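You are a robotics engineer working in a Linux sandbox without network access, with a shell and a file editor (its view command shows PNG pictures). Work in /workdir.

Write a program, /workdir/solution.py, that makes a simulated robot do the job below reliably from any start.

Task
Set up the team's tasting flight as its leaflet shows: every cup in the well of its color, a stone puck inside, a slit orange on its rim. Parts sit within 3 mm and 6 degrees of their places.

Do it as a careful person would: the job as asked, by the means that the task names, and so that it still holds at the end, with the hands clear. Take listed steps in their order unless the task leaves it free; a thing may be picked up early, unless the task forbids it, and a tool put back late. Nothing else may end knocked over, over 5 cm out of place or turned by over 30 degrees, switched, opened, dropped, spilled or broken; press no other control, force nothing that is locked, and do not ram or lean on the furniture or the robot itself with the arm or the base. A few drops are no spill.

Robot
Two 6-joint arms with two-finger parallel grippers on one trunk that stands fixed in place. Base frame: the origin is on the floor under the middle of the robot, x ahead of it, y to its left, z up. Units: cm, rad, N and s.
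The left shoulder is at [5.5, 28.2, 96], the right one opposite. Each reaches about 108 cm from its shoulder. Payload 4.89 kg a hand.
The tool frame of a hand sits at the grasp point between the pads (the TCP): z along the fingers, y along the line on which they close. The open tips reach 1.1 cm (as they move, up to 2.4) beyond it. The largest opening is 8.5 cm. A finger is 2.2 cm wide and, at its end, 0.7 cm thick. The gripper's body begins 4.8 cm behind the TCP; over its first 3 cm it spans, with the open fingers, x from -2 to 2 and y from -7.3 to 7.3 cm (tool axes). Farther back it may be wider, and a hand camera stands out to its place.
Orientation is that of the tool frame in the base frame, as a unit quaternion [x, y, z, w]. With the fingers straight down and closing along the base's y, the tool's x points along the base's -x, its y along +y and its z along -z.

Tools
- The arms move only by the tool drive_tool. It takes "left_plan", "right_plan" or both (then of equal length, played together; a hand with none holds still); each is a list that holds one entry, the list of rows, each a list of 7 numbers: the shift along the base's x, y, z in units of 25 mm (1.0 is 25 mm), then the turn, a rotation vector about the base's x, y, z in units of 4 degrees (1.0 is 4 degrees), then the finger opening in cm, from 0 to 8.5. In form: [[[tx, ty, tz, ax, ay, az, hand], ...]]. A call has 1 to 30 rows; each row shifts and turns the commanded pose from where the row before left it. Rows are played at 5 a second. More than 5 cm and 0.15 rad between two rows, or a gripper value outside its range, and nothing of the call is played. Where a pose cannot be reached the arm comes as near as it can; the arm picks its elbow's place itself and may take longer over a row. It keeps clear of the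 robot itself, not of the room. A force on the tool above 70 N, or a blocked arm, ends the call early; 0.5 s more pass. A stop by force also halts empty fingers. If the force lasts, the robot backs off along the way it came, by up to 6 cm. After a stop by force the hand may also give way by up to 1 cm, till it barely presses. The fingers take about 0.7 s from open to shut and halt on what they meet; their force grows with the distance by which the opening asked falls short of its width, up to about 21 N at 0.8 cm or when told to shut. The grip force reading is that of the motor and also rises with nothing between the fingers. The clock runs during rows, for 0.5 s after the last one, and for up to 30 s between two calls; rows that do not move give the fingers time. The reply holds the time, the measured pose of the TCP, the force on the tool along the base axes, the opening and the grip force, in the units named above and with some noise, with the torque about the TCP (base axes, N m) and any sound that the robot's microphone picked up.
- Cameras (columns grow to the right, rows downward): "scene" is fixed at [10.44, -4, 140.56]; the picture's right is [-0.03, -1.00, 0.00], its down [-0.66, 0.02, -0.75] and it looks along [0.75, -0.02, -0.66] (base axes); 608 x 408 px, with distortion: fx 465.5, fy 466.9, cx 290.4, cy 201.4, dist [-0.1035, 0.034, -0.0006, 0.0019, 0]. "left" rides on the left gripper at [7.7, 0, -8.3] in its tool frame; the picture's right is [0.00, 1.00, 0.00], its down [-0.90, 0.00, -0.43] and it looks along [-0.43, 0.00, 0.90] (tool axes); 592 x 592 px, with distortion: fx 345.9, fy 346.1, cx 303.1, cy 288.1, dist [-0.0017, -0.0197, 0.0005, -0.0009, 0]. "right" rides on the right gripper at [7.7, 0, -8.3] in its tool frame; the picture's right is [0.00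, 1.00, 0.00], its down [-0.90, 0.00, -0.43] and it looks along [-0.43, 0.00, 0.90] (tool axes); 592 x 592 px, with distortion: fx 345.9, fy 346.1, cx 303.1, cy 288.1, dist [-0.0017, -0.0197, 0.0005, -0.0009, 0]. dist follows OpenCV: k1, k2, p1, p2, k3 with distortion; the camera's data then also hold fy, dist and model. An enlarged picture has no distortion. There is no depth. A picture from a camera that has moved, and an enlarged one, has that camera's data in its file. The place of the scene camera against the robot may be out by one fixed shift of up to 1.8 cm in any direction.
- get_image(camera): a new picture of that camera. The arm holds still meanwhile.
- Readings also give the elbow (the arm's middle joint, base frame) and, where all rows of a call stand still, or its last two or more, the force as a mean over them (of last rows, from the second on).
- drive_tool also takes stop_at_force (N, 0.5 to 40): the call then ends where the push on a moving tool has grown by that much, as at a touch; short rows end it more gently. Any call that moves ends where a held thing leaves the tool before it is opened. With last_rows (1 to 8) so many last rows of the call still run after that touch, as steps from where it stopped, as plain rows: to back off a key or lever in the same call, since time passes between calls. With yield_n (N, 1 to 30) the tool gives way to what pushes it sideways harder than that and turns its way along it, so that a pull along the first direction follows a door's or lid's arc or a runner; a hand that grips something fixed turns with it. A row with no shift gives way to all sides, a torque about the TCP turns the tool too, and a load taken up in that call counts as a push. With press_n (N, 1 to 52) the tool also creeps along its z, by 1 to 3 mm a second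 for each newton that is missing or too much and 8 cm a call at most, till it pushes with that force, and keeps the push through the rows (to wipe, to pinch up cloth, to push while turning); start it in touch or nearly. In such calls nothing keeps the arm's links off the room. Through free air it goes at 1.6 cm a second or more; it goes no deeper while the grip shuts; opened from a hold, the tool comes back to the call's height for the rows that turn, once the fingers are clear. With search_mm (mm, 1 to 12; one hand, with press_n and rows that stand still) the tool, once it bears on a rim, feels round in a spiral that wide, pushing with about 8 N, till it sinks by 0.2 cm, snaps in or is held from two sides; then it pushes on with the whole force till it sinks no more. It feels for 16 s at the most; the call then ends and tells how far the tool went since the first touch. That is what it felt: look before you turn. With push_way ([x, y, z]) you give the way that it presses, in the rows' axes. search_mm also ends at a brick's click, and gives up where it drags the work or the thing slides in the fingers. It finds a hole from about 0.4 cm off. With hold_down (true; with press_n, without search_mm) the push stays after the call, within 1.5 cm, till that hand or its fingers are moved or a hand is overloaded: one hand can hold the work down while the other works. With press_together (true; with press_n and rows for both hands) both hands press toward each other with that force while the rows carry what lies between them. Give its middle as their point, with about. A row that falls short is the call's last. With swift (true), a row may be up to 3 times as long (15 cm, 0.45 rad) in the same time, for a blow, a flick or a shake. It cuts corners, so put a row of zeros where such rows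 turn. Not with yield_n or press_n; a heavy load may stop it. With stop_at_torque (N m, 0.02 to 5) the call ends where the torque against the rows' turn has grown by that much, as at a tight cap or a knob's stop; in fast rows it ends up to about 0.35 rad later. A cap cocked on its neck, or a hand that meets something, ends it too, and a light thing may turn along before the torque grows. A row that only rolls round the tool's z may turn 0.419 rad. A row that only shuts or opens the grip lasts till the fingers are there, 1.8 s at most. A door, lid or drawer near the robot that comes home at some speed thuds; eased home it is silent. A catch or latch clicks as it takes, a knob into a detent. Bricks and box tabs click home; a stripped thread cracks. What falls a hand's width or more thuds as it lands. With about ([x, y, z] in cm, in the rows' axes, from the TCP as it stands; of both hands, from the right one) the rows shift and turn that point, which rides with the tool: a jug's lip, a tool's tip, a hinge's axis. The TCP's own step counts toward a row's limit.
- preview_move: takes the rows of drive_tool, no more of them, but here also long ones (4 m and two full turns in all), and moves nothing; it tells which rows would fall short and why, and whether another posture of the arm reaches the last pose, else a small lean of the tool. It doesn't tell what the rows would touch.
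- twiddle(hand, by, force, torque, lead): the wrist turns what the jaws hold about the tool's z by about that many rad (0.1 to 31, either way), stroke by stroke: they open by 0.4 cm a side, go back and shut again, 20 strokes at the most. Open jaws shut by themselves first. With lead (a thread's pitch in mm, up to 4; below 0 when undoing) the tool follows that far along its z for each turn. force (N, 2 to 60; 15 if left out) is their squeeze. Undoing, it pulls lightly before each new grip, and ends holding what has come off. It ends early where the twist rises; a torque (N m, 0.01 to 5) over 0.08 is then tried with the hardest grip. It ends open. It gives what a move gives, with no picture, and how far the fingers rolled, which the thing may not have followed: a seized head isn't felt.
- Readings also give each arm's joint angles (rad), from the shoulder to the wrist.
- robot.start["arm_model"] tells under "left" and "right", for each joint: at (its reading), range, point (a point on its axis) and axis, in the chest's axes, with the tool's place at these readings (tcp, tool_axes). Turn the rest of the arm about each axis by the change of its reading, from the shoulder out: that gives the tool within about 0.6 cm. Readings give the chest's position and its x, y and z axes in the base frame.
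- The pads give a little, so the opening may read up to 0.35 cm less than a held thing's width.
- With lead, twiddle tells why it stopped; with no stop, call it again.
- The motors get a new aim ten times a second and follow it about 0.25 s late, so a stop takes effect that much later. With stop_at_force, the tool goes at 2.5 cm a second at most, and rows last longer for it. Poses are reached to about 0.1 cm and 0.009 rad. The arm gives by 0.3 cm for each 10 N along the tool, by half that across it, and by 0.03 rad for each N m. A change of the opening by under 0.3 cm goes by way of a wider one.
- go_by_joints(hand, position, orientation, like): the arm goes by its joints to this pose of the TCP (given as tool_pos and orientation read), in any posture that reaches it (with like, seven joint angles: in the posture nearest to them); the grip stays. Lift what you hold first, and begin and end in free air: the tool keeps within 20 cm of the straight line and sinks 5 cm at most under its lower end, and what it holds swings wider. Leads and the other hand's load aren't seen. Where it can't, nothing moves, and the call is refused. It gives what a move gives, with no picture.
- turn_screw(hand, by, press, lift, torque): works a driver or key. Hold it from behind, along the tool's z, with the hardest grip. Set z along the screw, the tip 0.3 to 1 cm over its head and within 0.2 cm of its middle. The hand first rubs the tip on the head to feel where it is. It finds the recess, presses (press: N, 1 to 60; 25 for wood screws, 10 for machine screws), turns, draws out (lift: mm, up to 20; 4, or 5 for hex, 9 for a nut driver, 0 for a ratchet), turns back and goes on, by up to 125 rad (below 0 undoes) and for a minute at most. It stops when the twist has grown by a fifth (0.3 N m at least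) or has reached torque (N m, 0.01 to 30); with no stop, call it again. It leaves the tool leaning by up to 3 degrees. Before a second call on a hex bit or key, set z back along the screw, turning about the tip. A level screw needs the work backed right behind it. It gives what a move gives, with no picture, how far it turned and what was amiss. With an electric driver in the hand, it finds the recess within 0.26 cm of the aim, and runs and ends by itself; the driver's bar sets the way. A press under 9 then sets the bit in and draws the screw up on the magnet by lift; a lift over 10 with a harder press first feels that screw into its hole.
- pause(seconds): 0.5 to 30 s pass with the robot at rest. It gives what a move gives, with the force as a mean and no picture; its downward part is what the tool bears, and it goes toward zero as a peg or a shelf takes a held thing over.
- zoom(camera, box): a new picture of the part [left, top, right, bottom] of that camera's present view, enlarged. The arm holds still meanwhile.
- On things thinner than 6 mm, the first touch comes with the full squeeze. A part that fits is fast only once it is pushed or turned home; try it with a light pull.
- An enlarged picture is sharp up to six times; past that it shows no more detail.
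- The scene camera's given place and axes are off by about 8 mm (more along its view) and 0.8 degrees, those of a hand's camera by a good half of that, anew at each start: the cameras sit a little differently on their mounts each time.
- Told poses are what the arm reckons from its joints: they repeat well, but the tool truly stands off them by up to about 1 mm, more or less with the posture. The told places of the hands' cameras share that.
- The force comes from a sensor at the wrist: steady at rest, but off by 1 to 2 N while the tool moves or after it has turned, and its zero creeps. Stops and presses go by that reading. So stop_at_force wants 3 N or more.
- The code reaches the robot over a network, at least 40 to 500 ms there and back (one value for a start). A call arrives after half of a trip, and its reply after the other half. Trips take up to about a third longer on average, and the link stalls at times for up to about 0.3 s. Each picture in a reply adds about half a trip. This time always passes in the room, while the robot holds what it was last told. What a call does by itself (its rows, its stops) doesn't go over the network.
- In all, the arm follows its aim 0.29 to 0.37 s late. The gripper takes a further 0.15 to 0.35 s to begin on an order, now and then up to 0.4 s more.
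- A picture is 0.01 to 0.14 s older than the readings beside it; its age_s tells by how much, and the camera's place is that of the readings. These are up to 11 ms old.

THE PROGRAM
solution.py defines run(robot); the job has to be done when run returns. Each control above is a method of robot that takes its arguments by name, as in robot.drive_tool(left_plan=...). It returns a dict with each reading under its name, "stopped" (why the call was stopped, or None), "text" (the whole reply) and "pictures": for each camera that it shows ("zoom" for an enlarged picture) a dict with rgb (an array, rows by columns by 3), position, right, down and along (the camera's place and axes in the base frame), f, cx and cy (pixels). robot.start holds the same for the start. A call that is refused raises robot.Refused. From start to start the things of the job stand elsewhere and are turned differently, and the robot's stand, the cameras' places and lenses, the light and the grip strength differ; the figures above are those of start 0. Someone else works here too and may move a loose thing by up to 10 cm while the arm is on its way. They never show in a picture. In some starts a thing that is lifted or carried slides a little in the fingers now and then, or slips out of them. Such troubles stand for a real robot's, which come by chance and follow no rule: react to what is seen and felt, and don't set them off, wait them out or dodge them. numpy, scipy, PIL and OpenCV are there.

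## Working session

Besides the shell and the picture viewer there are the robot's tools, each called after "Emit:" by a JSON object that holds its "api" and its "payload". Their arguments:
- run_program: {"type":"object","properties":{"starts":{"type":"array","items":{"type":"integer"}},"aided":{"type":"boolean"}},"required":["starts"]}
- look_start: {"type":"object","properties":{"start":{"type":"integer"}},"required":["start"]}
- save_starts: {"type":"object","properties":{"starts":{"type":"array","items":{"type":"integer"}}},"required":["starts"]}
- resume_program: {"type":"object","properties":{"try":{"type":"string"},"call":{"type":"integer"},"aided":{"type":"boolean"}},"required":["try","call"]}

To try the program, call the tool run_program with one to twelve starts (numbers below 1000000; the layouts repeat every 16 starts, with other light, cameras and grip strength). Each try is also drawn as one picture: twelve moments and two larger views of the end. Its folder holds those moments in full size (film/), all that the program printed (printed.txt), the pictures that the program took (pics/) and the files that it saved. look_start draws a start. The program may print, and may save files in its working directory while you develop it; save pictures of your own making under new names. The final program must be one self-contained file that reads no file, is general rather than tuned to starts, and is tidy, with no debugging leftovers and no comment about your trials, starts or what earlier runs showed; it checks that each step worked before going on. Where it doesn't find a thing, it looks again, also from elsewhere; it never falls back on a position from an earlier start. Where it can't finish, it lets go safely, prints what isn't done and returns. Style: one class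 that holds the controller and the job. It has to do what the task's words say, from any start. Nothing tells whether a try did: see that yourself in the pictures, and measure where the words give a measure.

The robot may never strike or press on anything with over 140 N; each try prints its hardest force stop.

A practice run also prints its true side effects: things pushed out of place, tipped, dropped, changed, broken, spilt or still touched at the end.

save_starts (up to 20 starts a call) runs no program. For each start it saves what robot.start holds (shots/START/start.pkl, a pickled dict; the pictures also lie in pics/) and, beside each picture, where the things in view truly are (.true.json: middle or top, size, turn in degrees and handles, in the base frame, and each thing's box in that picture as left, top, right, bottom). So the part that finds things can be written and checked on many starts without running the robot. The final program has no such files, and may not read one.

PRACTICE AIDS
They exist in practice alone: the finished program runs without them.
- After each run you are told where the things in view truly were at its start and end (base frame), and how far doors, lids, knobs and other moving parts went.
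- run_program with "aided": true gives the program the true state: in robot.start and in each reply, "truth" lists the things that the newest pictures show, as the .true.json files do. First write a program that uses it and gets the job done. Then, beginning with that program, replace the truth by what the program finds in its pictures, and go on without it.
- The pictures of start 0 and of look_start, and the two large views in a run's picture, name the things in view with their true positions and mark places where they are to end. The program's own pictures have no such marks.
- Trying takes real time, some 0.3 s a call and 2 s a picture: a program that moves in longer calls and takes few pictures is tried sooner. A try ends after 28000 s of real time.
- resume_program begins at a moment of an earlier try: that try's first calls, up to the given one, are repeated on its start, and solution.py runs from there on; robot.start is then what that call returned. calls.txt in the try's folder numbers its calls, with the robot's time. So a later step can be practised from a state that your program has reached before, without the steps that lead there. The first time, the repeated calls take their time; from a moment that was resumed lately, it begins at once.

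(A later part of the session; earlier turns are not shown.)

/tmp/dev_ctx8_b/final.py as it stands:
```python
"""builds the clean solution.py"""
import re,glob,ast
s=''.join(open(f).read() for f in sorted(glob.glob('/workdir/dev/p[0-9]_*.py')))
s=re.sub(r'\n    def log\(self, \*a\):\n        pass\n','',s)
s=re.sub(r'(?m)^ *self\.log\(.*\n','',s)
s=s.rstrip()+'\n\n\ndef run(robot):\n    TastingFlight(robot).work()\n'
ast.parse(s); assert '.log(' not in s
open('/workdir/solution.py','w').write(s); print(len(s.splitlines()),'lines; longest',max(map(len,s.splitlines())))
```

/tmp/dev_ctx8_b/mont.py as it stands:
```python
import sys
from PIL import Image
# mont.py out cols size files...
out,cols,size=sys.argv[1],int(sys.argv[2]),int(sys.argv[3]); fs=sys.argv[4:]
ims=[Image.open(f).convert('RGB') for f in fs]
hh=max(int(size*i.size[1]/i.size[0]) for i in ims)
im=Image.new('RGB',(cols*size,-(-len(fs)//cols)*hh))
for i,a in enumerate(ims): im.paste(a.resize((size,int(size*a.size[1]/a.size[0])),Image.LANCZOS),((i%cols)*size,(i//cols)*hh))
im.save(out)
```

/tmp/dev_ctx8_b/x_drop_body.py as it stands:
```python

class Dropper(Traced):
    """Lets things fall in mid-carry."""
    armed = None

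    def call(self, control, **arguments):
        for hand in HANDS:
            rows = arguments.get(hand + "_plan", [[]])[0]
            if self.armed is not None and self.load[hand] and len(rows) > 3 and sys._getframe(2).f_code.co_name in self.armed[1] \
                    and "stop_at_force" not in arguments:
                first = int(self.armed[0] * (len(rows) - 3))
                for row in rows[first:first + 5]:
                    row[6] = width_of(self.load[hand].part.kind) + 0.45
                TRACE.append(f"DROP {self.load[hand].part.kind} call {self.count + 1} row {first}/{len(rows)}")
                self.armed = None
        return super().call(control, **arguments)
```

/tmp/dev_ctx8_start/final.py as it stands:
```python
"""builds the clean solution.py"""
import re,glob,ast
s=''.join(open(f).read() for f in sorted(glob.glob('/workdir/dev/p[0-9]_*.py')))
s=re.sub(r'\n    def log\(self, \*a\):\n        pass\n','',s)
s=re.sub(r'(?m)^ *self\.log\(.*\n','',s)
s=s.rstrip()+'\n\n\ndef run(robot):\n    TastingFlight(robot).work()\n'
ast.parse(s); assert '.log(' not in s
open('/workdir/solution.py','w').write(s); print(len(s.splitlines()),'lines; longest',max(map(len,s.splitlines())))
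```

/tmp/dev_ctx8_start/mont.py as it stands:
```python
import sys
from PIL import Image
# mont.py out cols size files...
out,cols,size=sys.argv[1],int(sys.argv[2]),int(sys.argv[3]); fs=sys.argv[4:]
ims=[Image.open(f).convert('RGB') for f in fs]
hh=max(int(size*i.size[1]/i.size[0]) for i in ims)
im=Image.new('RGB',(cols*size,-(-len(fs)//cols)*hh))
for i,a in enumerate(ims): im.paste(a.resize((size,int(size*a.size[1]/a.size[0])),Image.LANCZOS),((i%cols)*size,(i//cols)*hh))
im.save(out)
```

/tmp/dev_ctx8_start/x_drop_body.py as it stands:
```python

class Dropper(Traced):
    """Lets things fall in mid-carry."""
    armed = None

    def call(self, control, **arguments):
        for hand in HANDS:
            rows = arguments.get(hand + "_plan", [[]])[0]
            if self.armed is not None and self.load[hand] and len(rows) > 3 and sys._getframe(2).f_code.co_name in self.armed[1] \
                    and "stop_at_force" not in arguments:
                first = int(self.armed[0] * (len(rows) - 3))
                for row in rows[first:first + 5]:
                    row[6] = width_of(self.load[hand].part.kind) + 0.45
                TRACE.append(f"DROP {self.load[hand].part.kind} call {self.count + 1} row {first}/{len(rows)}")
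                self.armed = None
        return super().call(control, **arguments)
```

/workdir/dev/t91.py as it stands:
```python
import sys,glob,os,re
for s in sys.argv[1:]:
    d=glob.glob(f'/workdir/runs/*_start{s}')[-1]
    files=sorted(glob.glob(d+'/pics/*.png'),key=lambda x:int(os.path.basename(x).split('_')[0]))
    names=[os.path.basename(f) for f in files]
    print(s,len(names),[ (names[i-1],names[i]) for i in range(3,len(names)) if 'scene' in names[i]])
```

Emit:
{"api": "run_program", "payload": {"starts": [210,211,212,213,214,215,216,217,218,219]}}

```text
start 210: the program ran to its end; ended at 560 s after 303 calls; force stops 0; side effects: none; picture: runs/034_start210/film.png
truly, at the start (base frame, cm): red tasting cup middle [86.4, -8.2, 76.8], turned -26.0 degrees; chilling stone puck middle [38.6, -0.1, 74.8], turned 51.0 degrees; orange half-wheel middle [69.0, -30.1, 75.9], turned 39.0 degrees; yellow tasting cup middle [65.5, 16.2, 76.8], turned 12.0 degrees; chilling stone puck middle [40.9, 7.7, 74.8], turned 85.0 degrees; orange half-wheel middle [71.8, -33.5, 75.9], turned 39.0 degrees; green tasting cup middle [98.5, -19.4, 76.8], turned 48.0 degrees; chilling stone puck middle [64.6, -24.4, 74.8], turned 150.0 degrees; orange half-wheel middle [74.5, -36.9, 75.9], turned 39.0 degrees; pink tasting cup middle [74.1, 7.0, 76.8], turned -139.0 degrees; chilling stone puck middle [46.5, -12.5, 74.8], turned 97.0 degrees; orange half-wheel middle [77.3, -40.4, 75.9], turned 39.0 degrees; blue tasting cup middle [80.4, -0.5, 76.8], turned -43.0 degrees; chilling stone puck middle [56.2, -12.4, 74.8], turned 81.0 degrees; orange half-wheel middle [80.1, -43.8, 75.9], turned 39.0 degrees; garnish rest middle [74.5, -36.9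, 74.6], turned -51.0 degrees
truly, at the end (base frame, cm): red tasting cup middle [58.9, -2.3, 77.7], turned -16.0 degrees; chilling stone puck middle [59.1, -2.2, 77.1], turned 63.0 degrees; orange half-wheel middle [85.1, -25.6, 80.3], turned 10.0 degrees; yellow tasting cup middle [64.8, -8.2, 77.7], turned -7.0 degrees; chilling stone puck middle [70.7, -14.0, 77.1], turned 64.0 degrees; orange half-wheel middle [61.4, -1.9, 80.3], turned 10.0 degrees; green tasting cup middle [70.7, -14.1, 77.7], turned 57.0 degrees; chilling stone puck middle [65.0, -8.1, 77.1], turned 167.0 degrees; orange half-wheel middle [67.2, -7.8, 80.3], turned 10.0 degrees; pink tasting cup middle [76.6, -20.1, 77.7], turned -160.0 degrees; chilling stone puck middle [82.8, -25.9, 77.1], turned 79.0 degrees; orange half-wheel middle [73.1, -13.6, 80.3], turned 10.0 degrees; blue tasting cup middle [82.7, -26.1, 77.7], turned -63.0 degrees; chilling stone puck middle [76.7, -20.0, 77.1], turned 61.0 degrees; orange half-wheel middle [79.1, -19.6, 80.3], turned 10.0 degrees
the puck is not where it should be; looking again
The tasting flight is set up.

start 211: the program ran to its end; ended at 653 s after 277 calls; force stops 0; side effects: none; picture: runs/034_start211/film.png
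truly, at the start (base frame, cm): red tasting cup middle [78.6, -14.1, 76.8], turned 7.0 degrees; chilling stone puck middle [71.1, -4.3, 74.8], turned 28.0 degrees; orange half-wheel middle [84.2, -21.5, 75.9], turned 47.0 degrees; yellow tasting cup middle [78.5, 25.3, 76.8], turned 71.0 degrees; chilling stone puck middle [63.2, 1.7, 74.8], turned -112.0 degrees; orange half-wheel middle [87.4, -24.5, 75.9], turned 47.0 degrees; green tasting cup middle [102.6, -1.1, 76.8], turned -104.0 degrees; chilling stone puck middle [55.6, 7.7, 74.8], turned 92.0 degrees; orange half-wheel middle [90.6, -27.5, 75.9], turned 47.0 degrees; pink tasting cup middle [85.2, 15.5, 76.8], turned -96.0 degrees; chilling stone puck middle [72.9, -9.9, 74.8], turned 41.0 degrees; orange half-wheel middle [93.8, -30.5, 75.9], turned 47.0 degrees; blue tasting cup middle [92.8, 8.0, 76.8], turned -67.0 degrees; chilling stone puck middle [72.9, -18.0, 74.8], turned -140.0 degrees; orange half-wheel middle [96.9, -33.6, 75.9], turned 47.0 degrees
truly, at the end (base frame, cm): red tasting cup middle [69.5, 8.3, 77.7], turned 27.0 degrees; chilling stone puck middle [69.6, 8.3, 77.1], turned 42.0 degrees; orange half-wheel middle [72.0, 8.7, 80.3], turned -170.0 degrees; yellow tasting cup middle [75.4, 2.3, 77.7], turned 51.0 degrees; chilling stone puck middle [93.3, -15.5, 77.1], turned -129.0 degrees; orange half-wheel middle [83.7, -3.0, 80.3], turned 10.0 degrees; green tasting cup middle [81.3, -3.5, 77.7], turned -104.0 degrees; chilling stone puck middle [87.3, -9.6, 77.1], turned 67.0 degrees; orange half-wheel middle [77.8, 2.8, 80.3], turned 10.0 degrees; pink tasting cup middle [87.3, -9.5, 77.7], turned -105.0 degrees; chilling stone puck middle [75.4, 2.4, 77.1], turned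 58.0 degrees; orange half-wheel middle [95.7, -15.0, 80.3], turned 10.0 degrees; blue tasting cup middle [93.2, -15.4, 77.7], turned -76.0 degrees; chilling stone puck middle [81.3, -3.4, 77.1], turned -128.0 degrees; orange half-wheel middle [89.7, -9.1, 80.3], turned 10.0 degrees
The tasting flight is set up.

start 212: the program ran to its end; ended at 609 s after 289 calls; force stops 0; side effects: none; picture: runs/034_start212/film.png
truly, at the start (base frame, cm): red tasting cup middle [83.7, -4.3, 76.8], turned 13.0 degrees; chilling stone puck middle [48.5, 17.4, 74.8], turned -43.0 degrees; orange half-wheel middle [70.5, -32.2, 75.9], turned 52.0 degrees; yellow tasting cup middle [36.9, 0.5, 76.8], turned -56.0 degrees; chilling stone puck middle [61.6, 19.7, 74.8], turned -30.0 degrees; orange half-wheel middle [74.0, -34.9, 75.9], turned 52.0 degrees; green tasting cup middle [95.5, -16.4, 76.8], turned -106.0 degrees; chilling stone puck middle [62.9, -18.7, 74.8], turned 148.0 degrees; orange half-wheel middle [77.4, -37.7, 75.9], turned 52.0 degrees; pink tasting cup middle [50.9, -15.3, 76.8], turned -127.0 degrees; chilling stone puck middle [56.6, -20.5, 74.8], turned -61.0 degrees; orange half-wheel middle [80.9, -40.4, 75.9], turned 52.0 degrees; blue tasting cup middle [74.7, 7.8, 76.8], turned 17.0 degrees; chilling stone puck middle [67.1, -24.0, 74.8], turned 29.0 degrees; orange half-wheel middle [84.4, -43.1, 75.9], turned 52.0 degrees; garnish rest middle [77.4, -37.7, 74.6], turned -38.0 degrees
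truly, at the end (base frame, cm): red tasting cup middle [58.9, -2.3, 77.7], turned 23.0 degrees; chilling stone puck middle [70.8, -14.2, 77.1], turned -61.0 degrees; orange half-wheel middle [73.3, -13.7, 80.3], turned 10.0 degrees; yellow tasting cup middle [64.8, -8.2, 77.7], turned -46.0 degrees; chilling stone puck middle [59.0, -2.3, 77.1], turned -49.0 degrees; orange half-wheel middle [79.1, -19.6, 80.3], turned 10.0 degrees; green tasting cup middle [70.8, -14.1, 77.7], turned -106.0 degrees; chilling stone puck middle [82.6, -26.0, 77.1], turned 127.0 degrees; orange half-wheel middle [85.0, -25.5, 80.3], turned 10.0 degrees; pink tasting cup middle [76.7, -20.1, 77.7], turned -138.0 degrees; chilling stone puck middle [64.9, -8.1, 77.1], turned -54.0 degrees; orange half-wheel middle [67.3, -7.8, 80.3], turned 10.0 degrees; blue tasting cup middle [82.5, -26.0, 77.7], turned -2.0 degrees; chilling stone puck middle [76.8, -20.0, 77.1], turned 24.0 degrees; orange half-wheel middle [61.3, -1.8, 80.3], turned 10.0 degrees
The tasting flight is set up.

start 213: the program ran to its end; ended at 688 s after 353 calls; force stops 0; side effects: none; picture: runs/034_start213/film.png
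truly, at the start (base frame, cm): red tasting cup middle [80.6, 2.0, 76.8], turned -26.0 degrees; chilling stone puck middle [45.5, 5.6, 74.8], turned -66.0 degrees; orange half-wheel middle [77.6, -30.7, 75.9], turned 50.0 degrees; yellow tasting cup middle [48.5, 0.0, 76.8], turned -46.0 degrees; chilling stone puck middle [49.3, -9.4, 74.8], turned -131.0 degrees; orange half-wheel middle [81.0, -33.5, 75.9], turned 50.0 degrees; green tasting cup middle [91.7, -6.4, 76.8], turned -130.0 degrees; chilling stone puck middle [60.1, -22.4, 74.8], turned 57.0 degrees; orange half-wheel middle [84.4, -36.4, 75.9], turned 50.0 degrees; pink tasting cup middle [66.3, 21.5, 76.8], turned 128.0 degrees; chilling stone puck middle [72.6, -21.6, 74.8], turned 101.0 degrees; orange half-wheel middle [87.7, -39.2, 75.9], turned 50.0 degrees; blue tasting cup middle [58.6, -11.7, 76.8], turned -165.0 degrees; chilling stone puck middle [68.5, -17.2, 74.8], turned -84.0 degrees; orange half-wheel middle [91.1, -42.0, 75.9], turned 50.0 degrees; hockey stick serving board middle [77.7, -9.7, 74.9], turned -45.0 degrees
truly, at the end (base frame, cm): red tasting cup middle [62.4, 1.3, 77.7], turned -25.0 degrees; chilling stone puck middle [80.3, -16.5, 77.1], turned -87.0 degrees; orange half-wheel middle [70.7, -4.3, 80.3], turned 11.0 degrees; yellow tasting cup middle [68.4, -4.7, 77.7], turned -46.0 degrees; chilling stone puck middle [68.5, -4.8, 77.1], turned -122.0 degrees; orange half-wheel middle [64.8, 1.7, 80.3], turned 10.0 degrees; green tasting cup middle [74.2, -10.6, 77.7], turned -130.0 degrees; chilling stone puck middle [86.4, -22.5, 77.1], turned 54.0 degrees; orange half-wheel middle [76.7, -10.2, 80.3], turned 10.0 degrees; pink tasting cup middle [80.3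, -16.5, 77.7], turned 99.0 degrees; chilling stone puck middle [74.4, -10.6, 77.1], turned 110.0 degrees; orange half-wheel middle [82.7, -16.1, 80.3], turned 10.0 degrees; blue tasting cup middle [86.2, -22.5, 77.7], turned -176.0 degrees; chilling stone puck middle [62.4, 1.4, 77.1], turned -67.0 degrees; orange half-wheel middle [88.7, -22.0, 80.3], turned 11.0 degrees
the cup is not where it should be; looking again
the right hand did not arrive (stopped in row 9 (right hand): the held thing left the tool; the commanded pose is now the measured one); looking again
The tasting flight is set up.

start 214: the program ran to its end; ended at 582 s after 291 calls; force stops 0; side effects: none; picture: runs/034_start214/film.png
truly, at the start (base frame, cm): red tasting cup middle [85.0, -6.5, 76.8], turned -23.0 degrees; chilling stone puck middle [53.8, -13.5, 74.8], turned -162.0 degrees; orange half-wheel middle [75.1, -33.3, 75.9], turned 45.0 degrees; yellow tasting cup middle [39.6, 8.8, 76.8], turned 6.0 degrees; chilling stone puck middle [47.0, -3.0, 74.8], turned 178.0 degrees; orange half-wheel middle [78.2, -36.5, 75.9], turned 45.0 degrees; green tasting cup middle [92.7, -12.9, 76.8], turned -32.0 degrees; chilling stone puck middle [71.4, 9.6, 74.8], turned 60.0 degrees; orange half-wheel middle [81.3, -39.6, 75.9], turned 45.0 degrees; pink tasting cup middle [80.1, 3.3, 76.8], turned -78.0 degrees; chilling stone puck middle [72.0, -40.5, 74.8], turned 177.0 degrees; orange half-wheel middle [84.4, -42.7, 75.9], turned 45.0 degrees; blue tasting cup middle [66.9, -27.1, 76.8], turned -47.0 degrees; chilling stone puck middle [51.9, -7.6, 74.8], turned -130.0 degrees; orange half-wheel middle [87.5, -45.9, 75.9], turned 45.0 degrees; garnish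 rest middle [81.3, -39.6, 74.6], turned -45.0 degrees
truly, at the end (base frame, cm): red tasting cup middle [58.9, -2.2, 77.7], turned -13.0 degrees; chilling stone puck middle [58.8, -2.2, 77.1], turned -160.0 degrees; orange half-wheel middle [61.3, -1.7, 80.3], turned 10.0 degrees; yellow tasting cup middle [64.8, -8.2, 77.7], turned 6.0 degrees; chilling stone puck middle [65.0, -8.1, 77.1], turned -174.0 degrees; orange half-wheel middle [67.2, -7.8, 80.3], turned 10.0 degrees; green tasting cup middle [70.8, -14.1, 77.7], turned -33.0 degrees; chilling stone puck middle [76.7, -20.0, 77.1], turned 48.0 degrees; orange half-wheel middle [85.0, -25.5, 80.3], turned 10.0 degrees; pink tasting cup middle [76.7, -20.1, 77.7], turned -88.0 degrees; chilling stone puck middle [82.7, -26.0, 77.1], turned -173.0 degrees; orange half-wheel middle [79.2, -19.7, 80.3], turned 10.0 degrees; blue tasting cup middle [82.7, -26.0, 77.7], turned -46.0 degrees; chilling stone puck middle [70.9, -14.1, 77.1], turned -132.0 degrees; orange half-wheel middle [73.3, -13.6, 80.3], turned 10.0 degrees
The tasting flight is set up.

start 215: the program ran to its end; ended at 576 s after 287 calls; force stops 0; side effects: none; picture: runs/034_start215/film.png
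truly, at the start (base frame, cm): red tasting cup middle [90.5, -2.5, 76.8], turned 128.0 degrees; chilling stone puck middle [52.9, 20.6, 74.8], turned 19.0 degrees; orange half-wheel middle [80.2, -31.5, 75.9], turned 44.0 degrees; yellow tasting cup middle [50.7, -0.6, 76.8], turned -22.0 degrees; chilling stone puck middle [50.1, 15.6, 74.8], turned -146.0 degrees; orange half-wheel middle [83.3, -34.6, 75.9], turned 44.0 degrees; green tasting cup middle [97.2, -5.9, 76.8], turned 48.0 degrees; chilling stone puck middle [64.9, -14.0, 74.8], turned -76.0 degrees; orange half-wheel middle [86.3, -37.8, 75.9], turned 44.0 degrees; pink tasting cup middle [76.0, 9.4, 76.8], turned -59.0 degrees; chilling stone puck middle [45.5, 5.9, 74.8], turned -6.0 degrees; orange half-wheel middle [89.4, -41.0, 75.9], turned 44.0 degrees; blue tasting cup middle [84.5, 5.0, 76.8], turned 19.0 degrees; chilling stone puck middle [69.5, -19.0, 74.8], turned -171.0 degrees; orange half-wheel middle [92.4, -44.1, 75.9], turned 44.0 degrees; hockey stick serving board middle [77.7, -9.7, 74.9], turned -45.0 degrees
truly, at the end (base frame, cm): red tasting cup middle [62.4, 1.2, 77.7], turned 128.0 degrees; chilling stone puck middle [68.5, -4.7, 77.1], turned 2.0 degrees; orange half-wheel middle [82.7, -16.1, 80.3], turned 10.0 degrees; yellow tasting cup middle [68.4, -4.7, 77.7], turned -21.0 degrees; chilling stone puck middle [74.4, -10.6, 77.1], turned -175.0 degrees; orange half-wheel middle [64.9, 1.7, 80.3], turned 10.0 degrees; green tasting cup middle [74.3, -10.6, 77.7], turned 48.0 degrees; chilling stone puck middle [86.1, -22.5, 77.1], turned -96.0 degrees; orange half-wheel middle [70.8, -4.3, 80.3], turned 10.0 degrees; pink tasting cup middle [80.3, -16.6,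 77.7], turned -79.0 degrees; chilling stone puck middle [62.4, 1.2, 77.1], turned -17.0 degrees; orange half-wheel middle [76.7, -10.2, 80.3], turned 10.0 degrees; blue tasting cup middle [86.1, -22.5, 77.7], turned -1.0 degrees; chilling stone puck middle [80.3, -16.6, 77.1], turned -172.0 degrees; orange half-wheel middle [88.6, -22.1, 80.3], turned 10.0 degrees
The tasting flight is set up.

start 216: the program ran to its end; ended at 598 s after 307 calls; force stops 0; side effects: none; picture: runs/034_start216/film.png
truly, at the start (base frame, cm): red tasting cup middle [88.6, -6.0, 76.8], turned -17.0 degrees; chilling stone puck middle [45.9, -6.3, 74.8], turned -24.0 degrees; orange half-wheel middle [77.6, -29.7, 75.9], turned 44.0 degrees; yellow tasting cup middle [67.4, -17.9, 76.8], turned -24.0 degrees; chilling stone puck middle [74.4, 27.5, 74.8], turned -174.0 degrees; orange half-wheel middle [80.7, -32.8, 75.9], turned 44.0 degrees; green tasting cup middle [104.0, -18.4, 76.8], turned 136.0 degrees; chilling stone puck middle [45.2, 7.3, 74.8], turned -116.0 degrees; orange half-wheel middle [83.8, -36.0, 75.9], turned 44.0 degrees; pink tasting cup middle [75.6, 7.7, 76.8], turned -44.0 degrees; chilling stone puck middle [56.5, -11.9, 74.8], turned 115.0 degrees; orange half-wheel middle [86.8, -39.2, 75.9], turned 44.0 degrees; blue tasting cup middle [84.5, 1.5, 76.8], turned -53.0 degrees; chilling stone puck middle [62.8, -23.4, 74.8], turned 123.0 degrees; orange half-wheel middle [89.9, -42.3, 75.9], turned 44.0 degrees; hockey stick serving board middle [77.7, -9.7, 74.9], turned -45.0 degrees
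truly, at the end (base frame, cm): red tasting cup middle [62.4, 1.2, 77.7], turned -6.0 degrees; chilling stone puck middle [62.4, 1.3, 77.1], turned -29.0 degrees; orange half-wheel middle [82.6, -16.2, 80.3], turned 10.0 degrees; yellow tasting cup middle [68.3, -4.7, 77.7], turned -14.0 degrees; chilling stone puck middle [74.3, -10.5, 77.1], turned 167.0 degrees; orange half-wheel middle [76.7, -10.1, 80.3], turned 10.0 degrees; green tasting cup middle [74.3, -10.6, 77.7], turned 146.0 degrees; chilling stone puck middle [68.4, -4.6, 77.1], turned -134.0 degrees; orange half-wheel middle [70.8, -4.2, 80.3], turned 10.0 degrees; pink tasting cup middle [80.2, -16.6, 77.7], turned -54.0 degrees; chilling stone puck middle [80.2, -16.5, 77.1], turned 110.0 degrees; orange half-wheel middle [64.9, 1.7, 80.3], turned 10.0 degrees; blue tasting cup middle [86.2, -22.5, 77.7], turned -73.0 degrees; chilling stone puck middle [86.3, -22.5, 77.1], turned 126.0 degrees; orange half-wheel middle [88.7, -22.1, 80.3], turned 10.0 degrees
The tasting flight is set up.

start 217: the program ran to its end; ended at 576 s after 295 calls; force stops 0; side effects: none; picture: runs/034_start217/film.png
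truly, at the start (base frame, cm): red tasting cup middle [86.9, -10.1, 76.8], turned -52.0 degrees; chilling stone puck middle [73.1, 10.3, 74.8], turned 153.0 degrees; orange half-wheel middle [71.0, -32.2, 75.9], turned 47.0 degrees; yellow tasting cup middle [68.8, 18.7, 76.8], turned 60.0 degrees; chilling stone puck middle [66.0, -28.3, 74.8], turned -136.0 degrees; orange half-wheel middle [74.2, -35.2, 75.9], turned 47.0 degrees; green tasting cup middle [96.6, -17.3, 76.8], turned -64.0 degrees; chilling stone puck middle [40.6, -2.6, 74.8], turned 37.0 degrees; orange half-wheel middle [77.4, -38.2, 75.9], turned 47.0 degrees; pink tasting cup middle [71.4, 2.1, 76.8], turned -45.0 degrees; chilling stone puck middle [52.0, -8.3, 74.8], turned -34.0 degrees; orange half-wheel middle [80.7, -41.2, 75.9], turned 47.0 degrees; blue tasting cup middle [80.7, -1.8, 76.8], turned -60.0 degrees; chilling stone puck middle [56.0, -12.4, 74.8], turned -30.0 degrees; orange half-wheel middle [83.9, -44.2, 75.9], turned 47.0 degrees; garnish rest middle [77.4, -38.2, 74.6], turned -43.0 degrees
truly, at the end (base frame, cm): red tasting cup middle [58.9, -2.3, 77.7], turned -33.0 degrees; chilling stone puck middle [64.8, -8.2, 77.1], turned 147.0 degrees; orange half-wheel middle [85.1, -25.5, 80.3], turned 10.0 degrees; yellow tasting cup middle [64.7, -8.2, 77.7], turned 40.0 degrees; chilling stone puck middle [82.6, -26.0, 77.1], turned -124.0 degrees; orange half-wheel middle [79.0, -19.6, 80.3], turned 10.0 degrees; green tasting cup middle [70.7, -14.1, 77.7], turned -64.0 degrees; chilling stone puck middle [59.0, -2.2, 77.1], turned 49.0 degrees; orange half-wheel middle [67.2, -7.7, 80.3], turned 10.0 degrees; pink tasting cup middle [76.6, -20.1, 77.7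], turned -65.0 degrees; chilling stone puck middle [70.7, -14.0, 77.1], turned -52.0 degrees; orange half-wheel middle [73.1, -13.7, 80.3], turned 10.0 degrees; blue tasting cup middle [82.6, -26.0, 77.7], turned -70.0 degrees; chilling stone puck middle [76.7, -20.0, 77.1], turned -51.0 degrees; orange half-wheel middle [61.4, -1.9, 80.3], turned 10.0 degrees
The tasting flight is set up.

start 218: the program ran to its end; ended at 647 s after 296 calls; force stops 0; side effects: none; picture: runs/034_start218/film.png
truly, at the start (base frame, cm): red tasting cup middle [93.6, -4.1, 76.8], turned -63.0 degrees; chilling stone puck middle [94.8, 25.2, 74.8], turned -66.0 degrees; orange half-wheel middle [67.1, -7.8, 75.9], turned 6.0 degrees; yellow tasting cup middle [66.0, 17.5, 76.8], turned 148.0 degrees; chilling stone puck middle [66.0, 36.3, 74.8], turned -98.0 degrees; orange half-wheel middle [67.6, -12.2, 75.9], turned 6.0 degrees; green tasting cup middle [92.8, -18.6, 76.8], turned -69.0 degrees; chilling stone puck middle [63.7, -0.6, 74.8], turned 144.0 degrees; orange half-wheel middle [68.0, -16.6, 75.9], turned 6.0 degrees; pink tasting cup middle [94.2, 11.0, 76.8], turned -85.0 degrees; chilling stone puck middle [66.7, 8.2, 74.8], turned 34.0 degrees; orange half-wheel middle [68.4, -20.9, 75.9], turned 6.0 degrees; blue tasting cup middle [70.7, 0.2, 76.8], turned 110.0 degrees; chilling stone puck middle [63.8, 24.4, 74.8], turned -4.0 degrees; orange half-wheel middle [68.9, -25.3, 75.9], turned 6.0 degrees; garnish rest middle [68.0, -16.6, 74.6], turned -84.0 degrees
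truly, at the end (base frame, cm): red tasting cup middle [80.0, 16.8, 77.7], turned -52.0 degrees; chilling stone puck middle [80.1, 0.0, 77.1], turned -82.0 degrees; orange half-wheel middle [82.1, 7.0, 80.3], turned -35.0 degrees; yellow tasting cup middle [80.1, 8.4, 77.7], turned 138.0 degrees; chilling stone puck middle [80.0, 16.8, 77.1], turned -114.0 degrees; orange half-wheel middle [82.0, 15.4, 80.3], turned -35.0 degrees; green tasting cup middle [80.0, 0.0, 77.7], turned -49.0 degrees; chilling stone puck middle [80.2, -8.5, 77.1], turned 138.0 degrees; orange half-wheel middle [82.2, -18.2, 80.3], turned -35.0 degrees; pink tasting cup middle [80.1, -8.4, 77.7], turned -105.0 degrees; chilling stone puck middle [80.1, -16.8, 77.1], turned 19.0 degrees; orange half-wheel middle [82.1, -9.8, 80.3], turned -35.0 degrees; blue tasting cup middle [80.1, -16.8, 77.7], turned 100.0 degrees; chilling stone puck middle [80.1, 8.5, 77.1], turned -19.0 degrees; orange half-wheel middle [82.1, -1.4, 80.3], turned 145.0 degrees
The tasting flight is set up.

start 219: the program ran to its end; ended at 569 s after 284 calls; force stops 0; side effects: none; picture: runs/034_start219/film.png
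truly, at the start (base frame, cm): red tasting cup middle [91.5, -7.6, 76.8], turned 156.0 degrees; chilling stone puck middle [46.3, 12.7, 74.8], turned -173.0 degrees; orange half-wheel middle [73.4, -31.3, 75.9], turned 32.0 degrees; yellow tasting cup middle [68.8, 13.4, 76.8], turned -48.0 degrees; chilling stone puck middle [45.0, -4.0, 74.8], turned 46.0 degrees; orange half-wheel middle [75.8, -35.0, 75.9], turned 32.0 degrees; green tasting cup middle [100.8, -19.8, 76.8], turned 177.0 degrees; chilling stone puck middle [56.7, -21.3, 74.8], turned -98.0 degrees; orange half-wheel middle [78.2, -38.7, 75.9], turned 32.0 degrees; pink tasting cup middle [72.5, 6.4, 76.8], turned 150.0 degrees; chilling stone puck middle [51.9, -6.6, 74.8], turned 157.0 degrees; orange half-wheel middle [80.5, -42.4, 75.9], turned 32.0 degrees; blue tasting cup middle [81.8, -1.0, 76.8], turned -109.0 degrees; chilling stone puck middle [69.2, -25.9, 74.8], turned -34.0 degrees; orange half-wheel middle [82.9, -46.2, 75.9], turned 32.0 degrees; hockey stick serving board middle [74.2, -13.2, 74.9], turned -45.0 degrees
truly, at the end (base frame, cm): red tasting cup middle [58.8, -2.3, 77.7], turned 166.0 degrees; chilling stone puck middle [64.8, -8.1, 77.1], turned 179.0 degrees; orange half-wheel middle [85.1, -25.6, 80.3], turned 10.0 degrees; yellow tasting cup middle [64.7, -8.2, 77.7], turned -68.0 degrees; chilling stone puck middle [82.7, -25.9, 77.1], turned 4.0 degrees; orange half-wheel middle [73.1, -13.8, 80.3], turned 10.0 degrees; green tasting cup middle [70.8, -14.1, 77.7], turned -172.0 degrees; chilling stone puck middle [76.8, -20.1, 77.1], turned -93.0 degrees; orange half-wheel middle [79.1, -19.7, 80.3], turned 10.0 degrees; pink tasting cup middle [76.7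, -20.1, 77.7], turned 129.0 degrees; chilling stone puck middle [58.9, -2.4, 77.1], turned 160.0 degrees; orange half-wheel middle [61.3, -1.9, 80.3], turned 10.0 degrees; blue tasting cup middle [82.7, -26.0, 77.7], turned -129.0 degrees; chilling stone puck middle [70.9, -14.1, 77.1], turned -24.0 degrees; orange half-wheel middle [67.0, -7.8, 80.3], turned 12.0 degrees
The tasting flight is set up.
```

```bash
cd /workdir && cat > dev/check2.py <<'E'
import numpy as np
R={
210:([(58.9,-2.3),(64.8,-8.2),(70.7,-14.1),(76.6,-20.1),(82.7,-26.1)],[(59.1,-2.2),(70.7,-14),(65,-8.1),(82.8,-25.9),(76.7,-20)],[(85.1,-25.6,10),(61.4,-1.9,10),(67.2,-7.8,10),(73.1,-13.6,10),(79.1,-19.6,10)],-45),
211:([(69.5,8.3),(75.4,2.3),(81.3,-3.5),(87.3,-9.5),(93.2,-15.4)],[(69.6,8.3),(93.3,-15.5),(87.3,-9.6),(75.4,2.4),(81.3,-3.4)],[(72,8.7,-170),(83.7,-3,10),(77.8,2.8,10),(95.7,-15,10),(89.7,-9.1,10)],-45),
212:([(58.9,-2.3),(64.8,-8.2),(70.8,-14.1),(76.7,-20.1),(82.5,-26)],[(70.8,-14.2),(59,-2.3),(82.6,-26),(64.9,-8.1),(76.8,-20)],[(73.3,-13.7,10),(79.1,-19.6,10),(85,-25.5,10),(67.3,-7.8,10),(61.3,-1.8,10)],-45),
213:([(62.4,1.3),(68.4,-4.7),(74.2,-10.6),(80.3,-16.5),(86.2,-22.5)],[(80.3,-16.5),(68.5,-4.8),(86.4,-22.5),(74.4,-10.6),(62.4,1.4)],[(70.7,-4.3,11),(64.8,1.7,10),(76.7,-10.2,10),(82.7,-16.1,10),(88.7,-22,11)],-45),
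214:([(58.9,-2.2),(64.8,-8.2),(70.8,-14.1),(76.7,-20.1),(82.7,-26)],[(58.8,-2.2),(65,-8.1),(76.7,-20),(82.7,-26),(70.9,-14.1)],[(61.3,-1.7,10),(67.2,-7.8,10),(85,-25.5,10),(79.2,-19.7,10),(73.3,-13.6,10)],-45),
215:([(62.4,1.2),(68.4,-4.7),(74.3,-10.6),(80.3,-16.6),(86.1,-22.5)],[(68.5,-4.7),(74.4,-10.6),(86.1,-22.5),(62.4,1.2),(80.3,-16.6)],[(82.7,-16.1,10),(64.9,1.7,10),(70.8,-4.3,10),(76.7,-10.2,10),(88.6,-22.1,10)],-45),
216:([(62.4,1.2),(68.3,-4.7),(74.3,-10.6),(80.2,-16.6),(86.2,-22.5)],[(62.4,1.3),(74.3,-10.5),(68.4,-4.6),(80.2,-16.5),(86.3,-22.5)],[(82.6,-16.2,10),(76.7,-10.1,10),(70.8,-4.2,10),(64.9,1.7,10),(88.7,-22.1,10)],-45),
217:([(58.9,-2.3),(64.7,-8.2),(70.7,-14.1),(76.6,-20.1),(82.6,-26)],[(64.8,-8.2),(82.6,-26),(59,-2.2),(70.7,-14),(76.7,-20)],[(85.1,-25.5,10),(79,-19.6,10),(67.2,-7.7,10),(73.1,-13.7,10),(61.4,-1.9,10)],-45),
218:([(80,16.8),(80.1,8.4),(80,0),(80.1,-8.4),(80.1,-16.8)],[(80.1,0),(80,16.8),(80.2,-8.5),(80.1,-16.8),(80.1,8.5)],[(82.1,7,-35),(82,15.4,-35),(82.2,-18.2,-35),(82.1,-9.8,-35),(82.1,-1.4,145)],-90),
219:([(58.8,-2.3),(64.7,-8.2),(70.8,-14.1),(76.7,-20.1),(82.7,-26)],[(64.8,-8.1),(82.7,-25.9),(76.8,-20.1),(58.9,-2.4),(70.9,-14.1)],[(85.1,-25.6,10),(73.1,-13.8,10),(79.1,-19.7,10),(61.3,-1.9,10),(67,-7.8,12)],-45),
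}
E
sed -n '/^for s,(c,p,o,yaw)/,$p' dev/check.py | grep -v "print(s,(p" >> dev/check2.py; python3 dev/check2.py; python3 dev/t91.py 210 213; cat dev/b_full.py dev/mkb.sh; grep -n "DROP\|class Drop" -A12 dev/x_drop_body.py | head -50
```

```text
210 cup 0.10  puck-cup 0.22 puck-well 0.25  orange-cup 0.09 orange-well 0.15 yaw 0
211 cup 0.08  puck-cup 0.14 puck-well 0.16  orange-cup 0.08 orange-well 0.15 yaw 0
212 cup 0.12  puck-cup 0.14 puck-well 0.14  orange-cup 0.09 orange-well 0.12 yaw 0
213 cup 0.10  puck-cup 0.20 puck-well 0.22  orange-cup 0.14 orange-well 0.12 yaw 1
214 cup 0.04  puck-cup 0.22 puck-well 0.18  orange-cup 0.15 orange-well 0.12 yaw 0
215 cup 0.08  puck-cup 0.10 puck-well 0.14  orange-cup 0.09 orange-well 0.05 yaw 0
216 cup 0.04  puck-cup 0.14 puck-well 0.14  orange-cup 0.09 orange-well 0.11 yaw 0
217 cup 0.09  puck-cup 0.14 puck-well 0.19  orange-cup 0.09 orange-well 0.16 yaw 0
218 cup 0.06  puck-cup 0.14 puck-well 0.17  orange-cup 0.08 orange-well 0.11 yaw 0
219 cup 0.10  puck-cup 0.14 puck-well 0.16  orange-cup 0.19 orange-well 0.24 yaw 2
puck-cup [0.064 0.034] [0.069 0.071]
puck-well [0.064 0.034] [0.079 0.073]
orange [-0.     0.013] [0.063 0.051]
210 101 [('000_right.png', '003_scene.png'), ('138_left.png', '141_scene.png'), ('322_right.png', '324_scene.png')]
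213 115 [('000_right.png', '003_scene.png'), ('101_left.png', '105_scene.png'), ('193_right.png', '202_scene.png'), ('372_right.png', '374_scene.png')]

class Clumsy(Traced):
    """Lets parts slip out early in the carry, and stops like the real thing."""
    armed = None
    takes = 0

    def take(self, plan):
        super().take(plan)
        if plan.part.kind == KIND:
            self.takes += 1
            if self.takes in self.when:
                self.armed = self.rng.random() ** 1.5

    def call(self, control, **arguments):
        for hand in HANDS:
            rows = arguments.get(hand + "_plan", [[]])[0]
            if self.armed is not None and self.load[hand] and len(rows) > 3 and sys._getframe(2).f_code.co_name == "travel":
                first = int(self.armed * (len(rows) - 3))
                del rows[first + 3:]
                for row in rows[first:]:
                    row[6] = width_of(self.load[hand].part.kind) + 0.45
                rows += [[0] * 6 + [rows[-1][6]]] * 2 + [[0] * 6 + [self.opening[hand]]] * 3
                TRACE.append(f"DROP {self.load[hand].part.kind} call {self.count + 1} row {first}")
                self.armed = None
                reply = super().call(control, **arguments)
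                return dict(reply, stopped="the held thing left the tool")
        return super().call(control, **arguments)

    def survey(self):
        super().survey()
        T = {tuple(t["centre"]): t for c in sorted(DATA["truth"])[-3:] for t in DATA["truth"][c] if KIND in t["name"]}
        odd = [t for t in T.values() if t["tilt"] > 2 or min(abs(t["centre"][2] - z) for z in (75.9, 80.3, 77.1, 77.7, 76.8, 74.8)) > 0.11]
        TRACE.append("ODD " + "; ".join(f"b{(np.array(t['centre']) - self.on_board(0)) @ turn(2, self.board[2])} y{t['yaw']} t{t['tilt']}" for t in odd))


KIND = "orange"


def run(robot):
    flight = Clumsy(robot)
    flight.rng = np.random.default_rng(int(abs(robot.start["pictures"]["scene"]["f"]) * 1000))
    flight.when = (int(flight.rng.integers(1, 3)), int(flight.rng.integers(4, 7)))
    global KIND
    seed = int(abs(robot.start["pictures"]["scene"]["f"]) * 1000)
    KIND = "orange" if seed in [382500, 365500, 514500, 367400, 429300, 426800] else ("cup", "puck")[seed % 2]
    try:
        flight.work()
    except Exception:
        print(traceback.format_exc()[-400:]); TRACE.append(traceback.format_exc())
    print("calls", flight.count, "time", flight.state["time_s"])
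    open("trace.txt", "w").write("\n".join(TRACE) + "\n")
    DATA.update(mount=flight.mount, board=flight.board, start=robot.start)
    pickle.dump(DATA, open("data.pkl", "wb"))
#!/bin/sh
# builds solution.py = parts + tracing + Dropper + the given body
cd /workdir && python3 - "$1" <<'P'
import sys
base=open('dev/x_dev.py').read().split('def run(robot)')[0]
open('dev/x_tmp.py','w').write(base+open('dev/x_drop_body.py').read()+open(f'dev/{sys.argv[1]}.py').read())
P
dev/mk.sh x_tmp
2:class Dropper(Traced):
3-    """Lets things fall in mid-carry."""
4-    armed = None
5-
6-    def call(self, control, **arguments):
7-        for hand in HANDS:
8-            rows = arguments.get(hand + "_plan", [[]])[0]
9-            if self.armed is not None and self.load[hand] and len(rows) > 3 and sys._getframe(2).f_code.co_name in self.armed[1] \
10-                    and "stop_at_force" not in arguments:
11-                first = int(self.armed[0] * (len(rows) - 3))
12-                for row in rows[first:first + 5]:
13-                    row[6] = width_of(self.load[hand].part.kind) + 0.45
14:                TRACE.append(f"DROP {self.load[hand].part.kind} call {self.count + 1} row {first}/{len(rows)}")
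15-                self.armed = None
16-        return super().call(control, **arguments)
```

View /workdir/runs/034_start213/film.png

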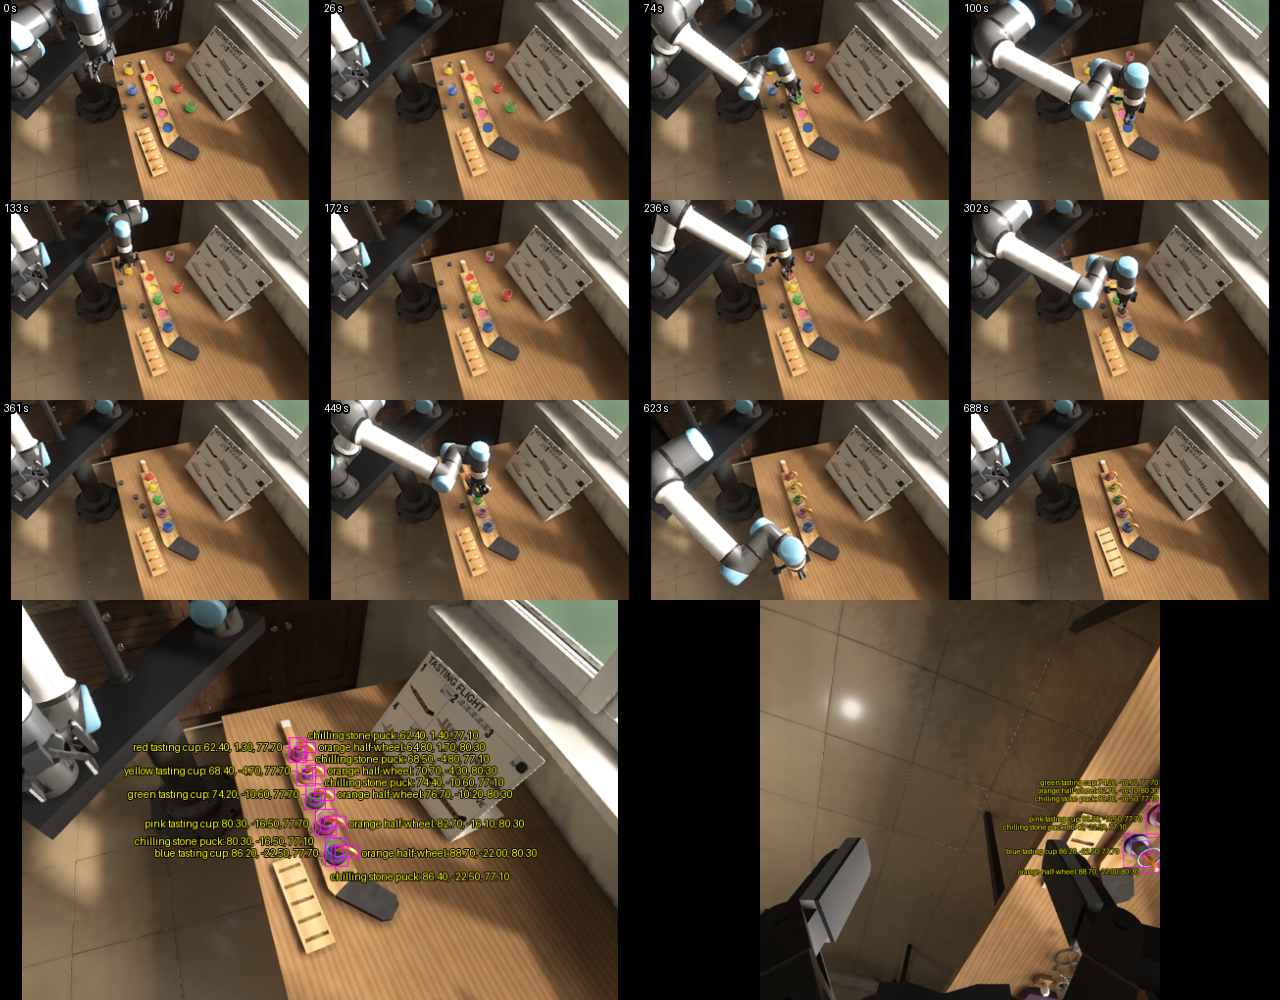

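```bash
cd /workdir && cp solution.py /tmp/solution_final_v2.py && cp solution.py dev/solution_final_v2.txt
python3 - <<'E'
p='/workdir/dev/b_full.py'
s=open(p).read()
import re
s=re.sub(r'KIND = "orange" if seed in .*','KIND = ("orange", "orange", "puck")[seed // 100 % 3]',s)
open(p,'w').write(s)
E
sh dev/mkb.sh b_full && python3 -m py_compile solution.py && tail -18 solution.py | head -8; R=runs/034_start; python3 dev/mont.py /tmp/m1.png 3 500 ${R}210/pics/003_scene.png ${R}210/pics/141_scene.png ${R}213/pics/105_scene.png ${R}213/pics/193_right.png ${R}213/pics/202_scene.png
```

```text
1884 solution.py
KIND = "orange"


def run(robot):
    flight = Clumsy(robot)
    flight.rng = np.random.default_rng(int(abs(robot.start["pictures"]["scene"]["f"]) * 1000))
    flight.when = (int(flight.rng.integers(1, 3)), int(flight.rng.integers(4, 7)))
    global KIND
```

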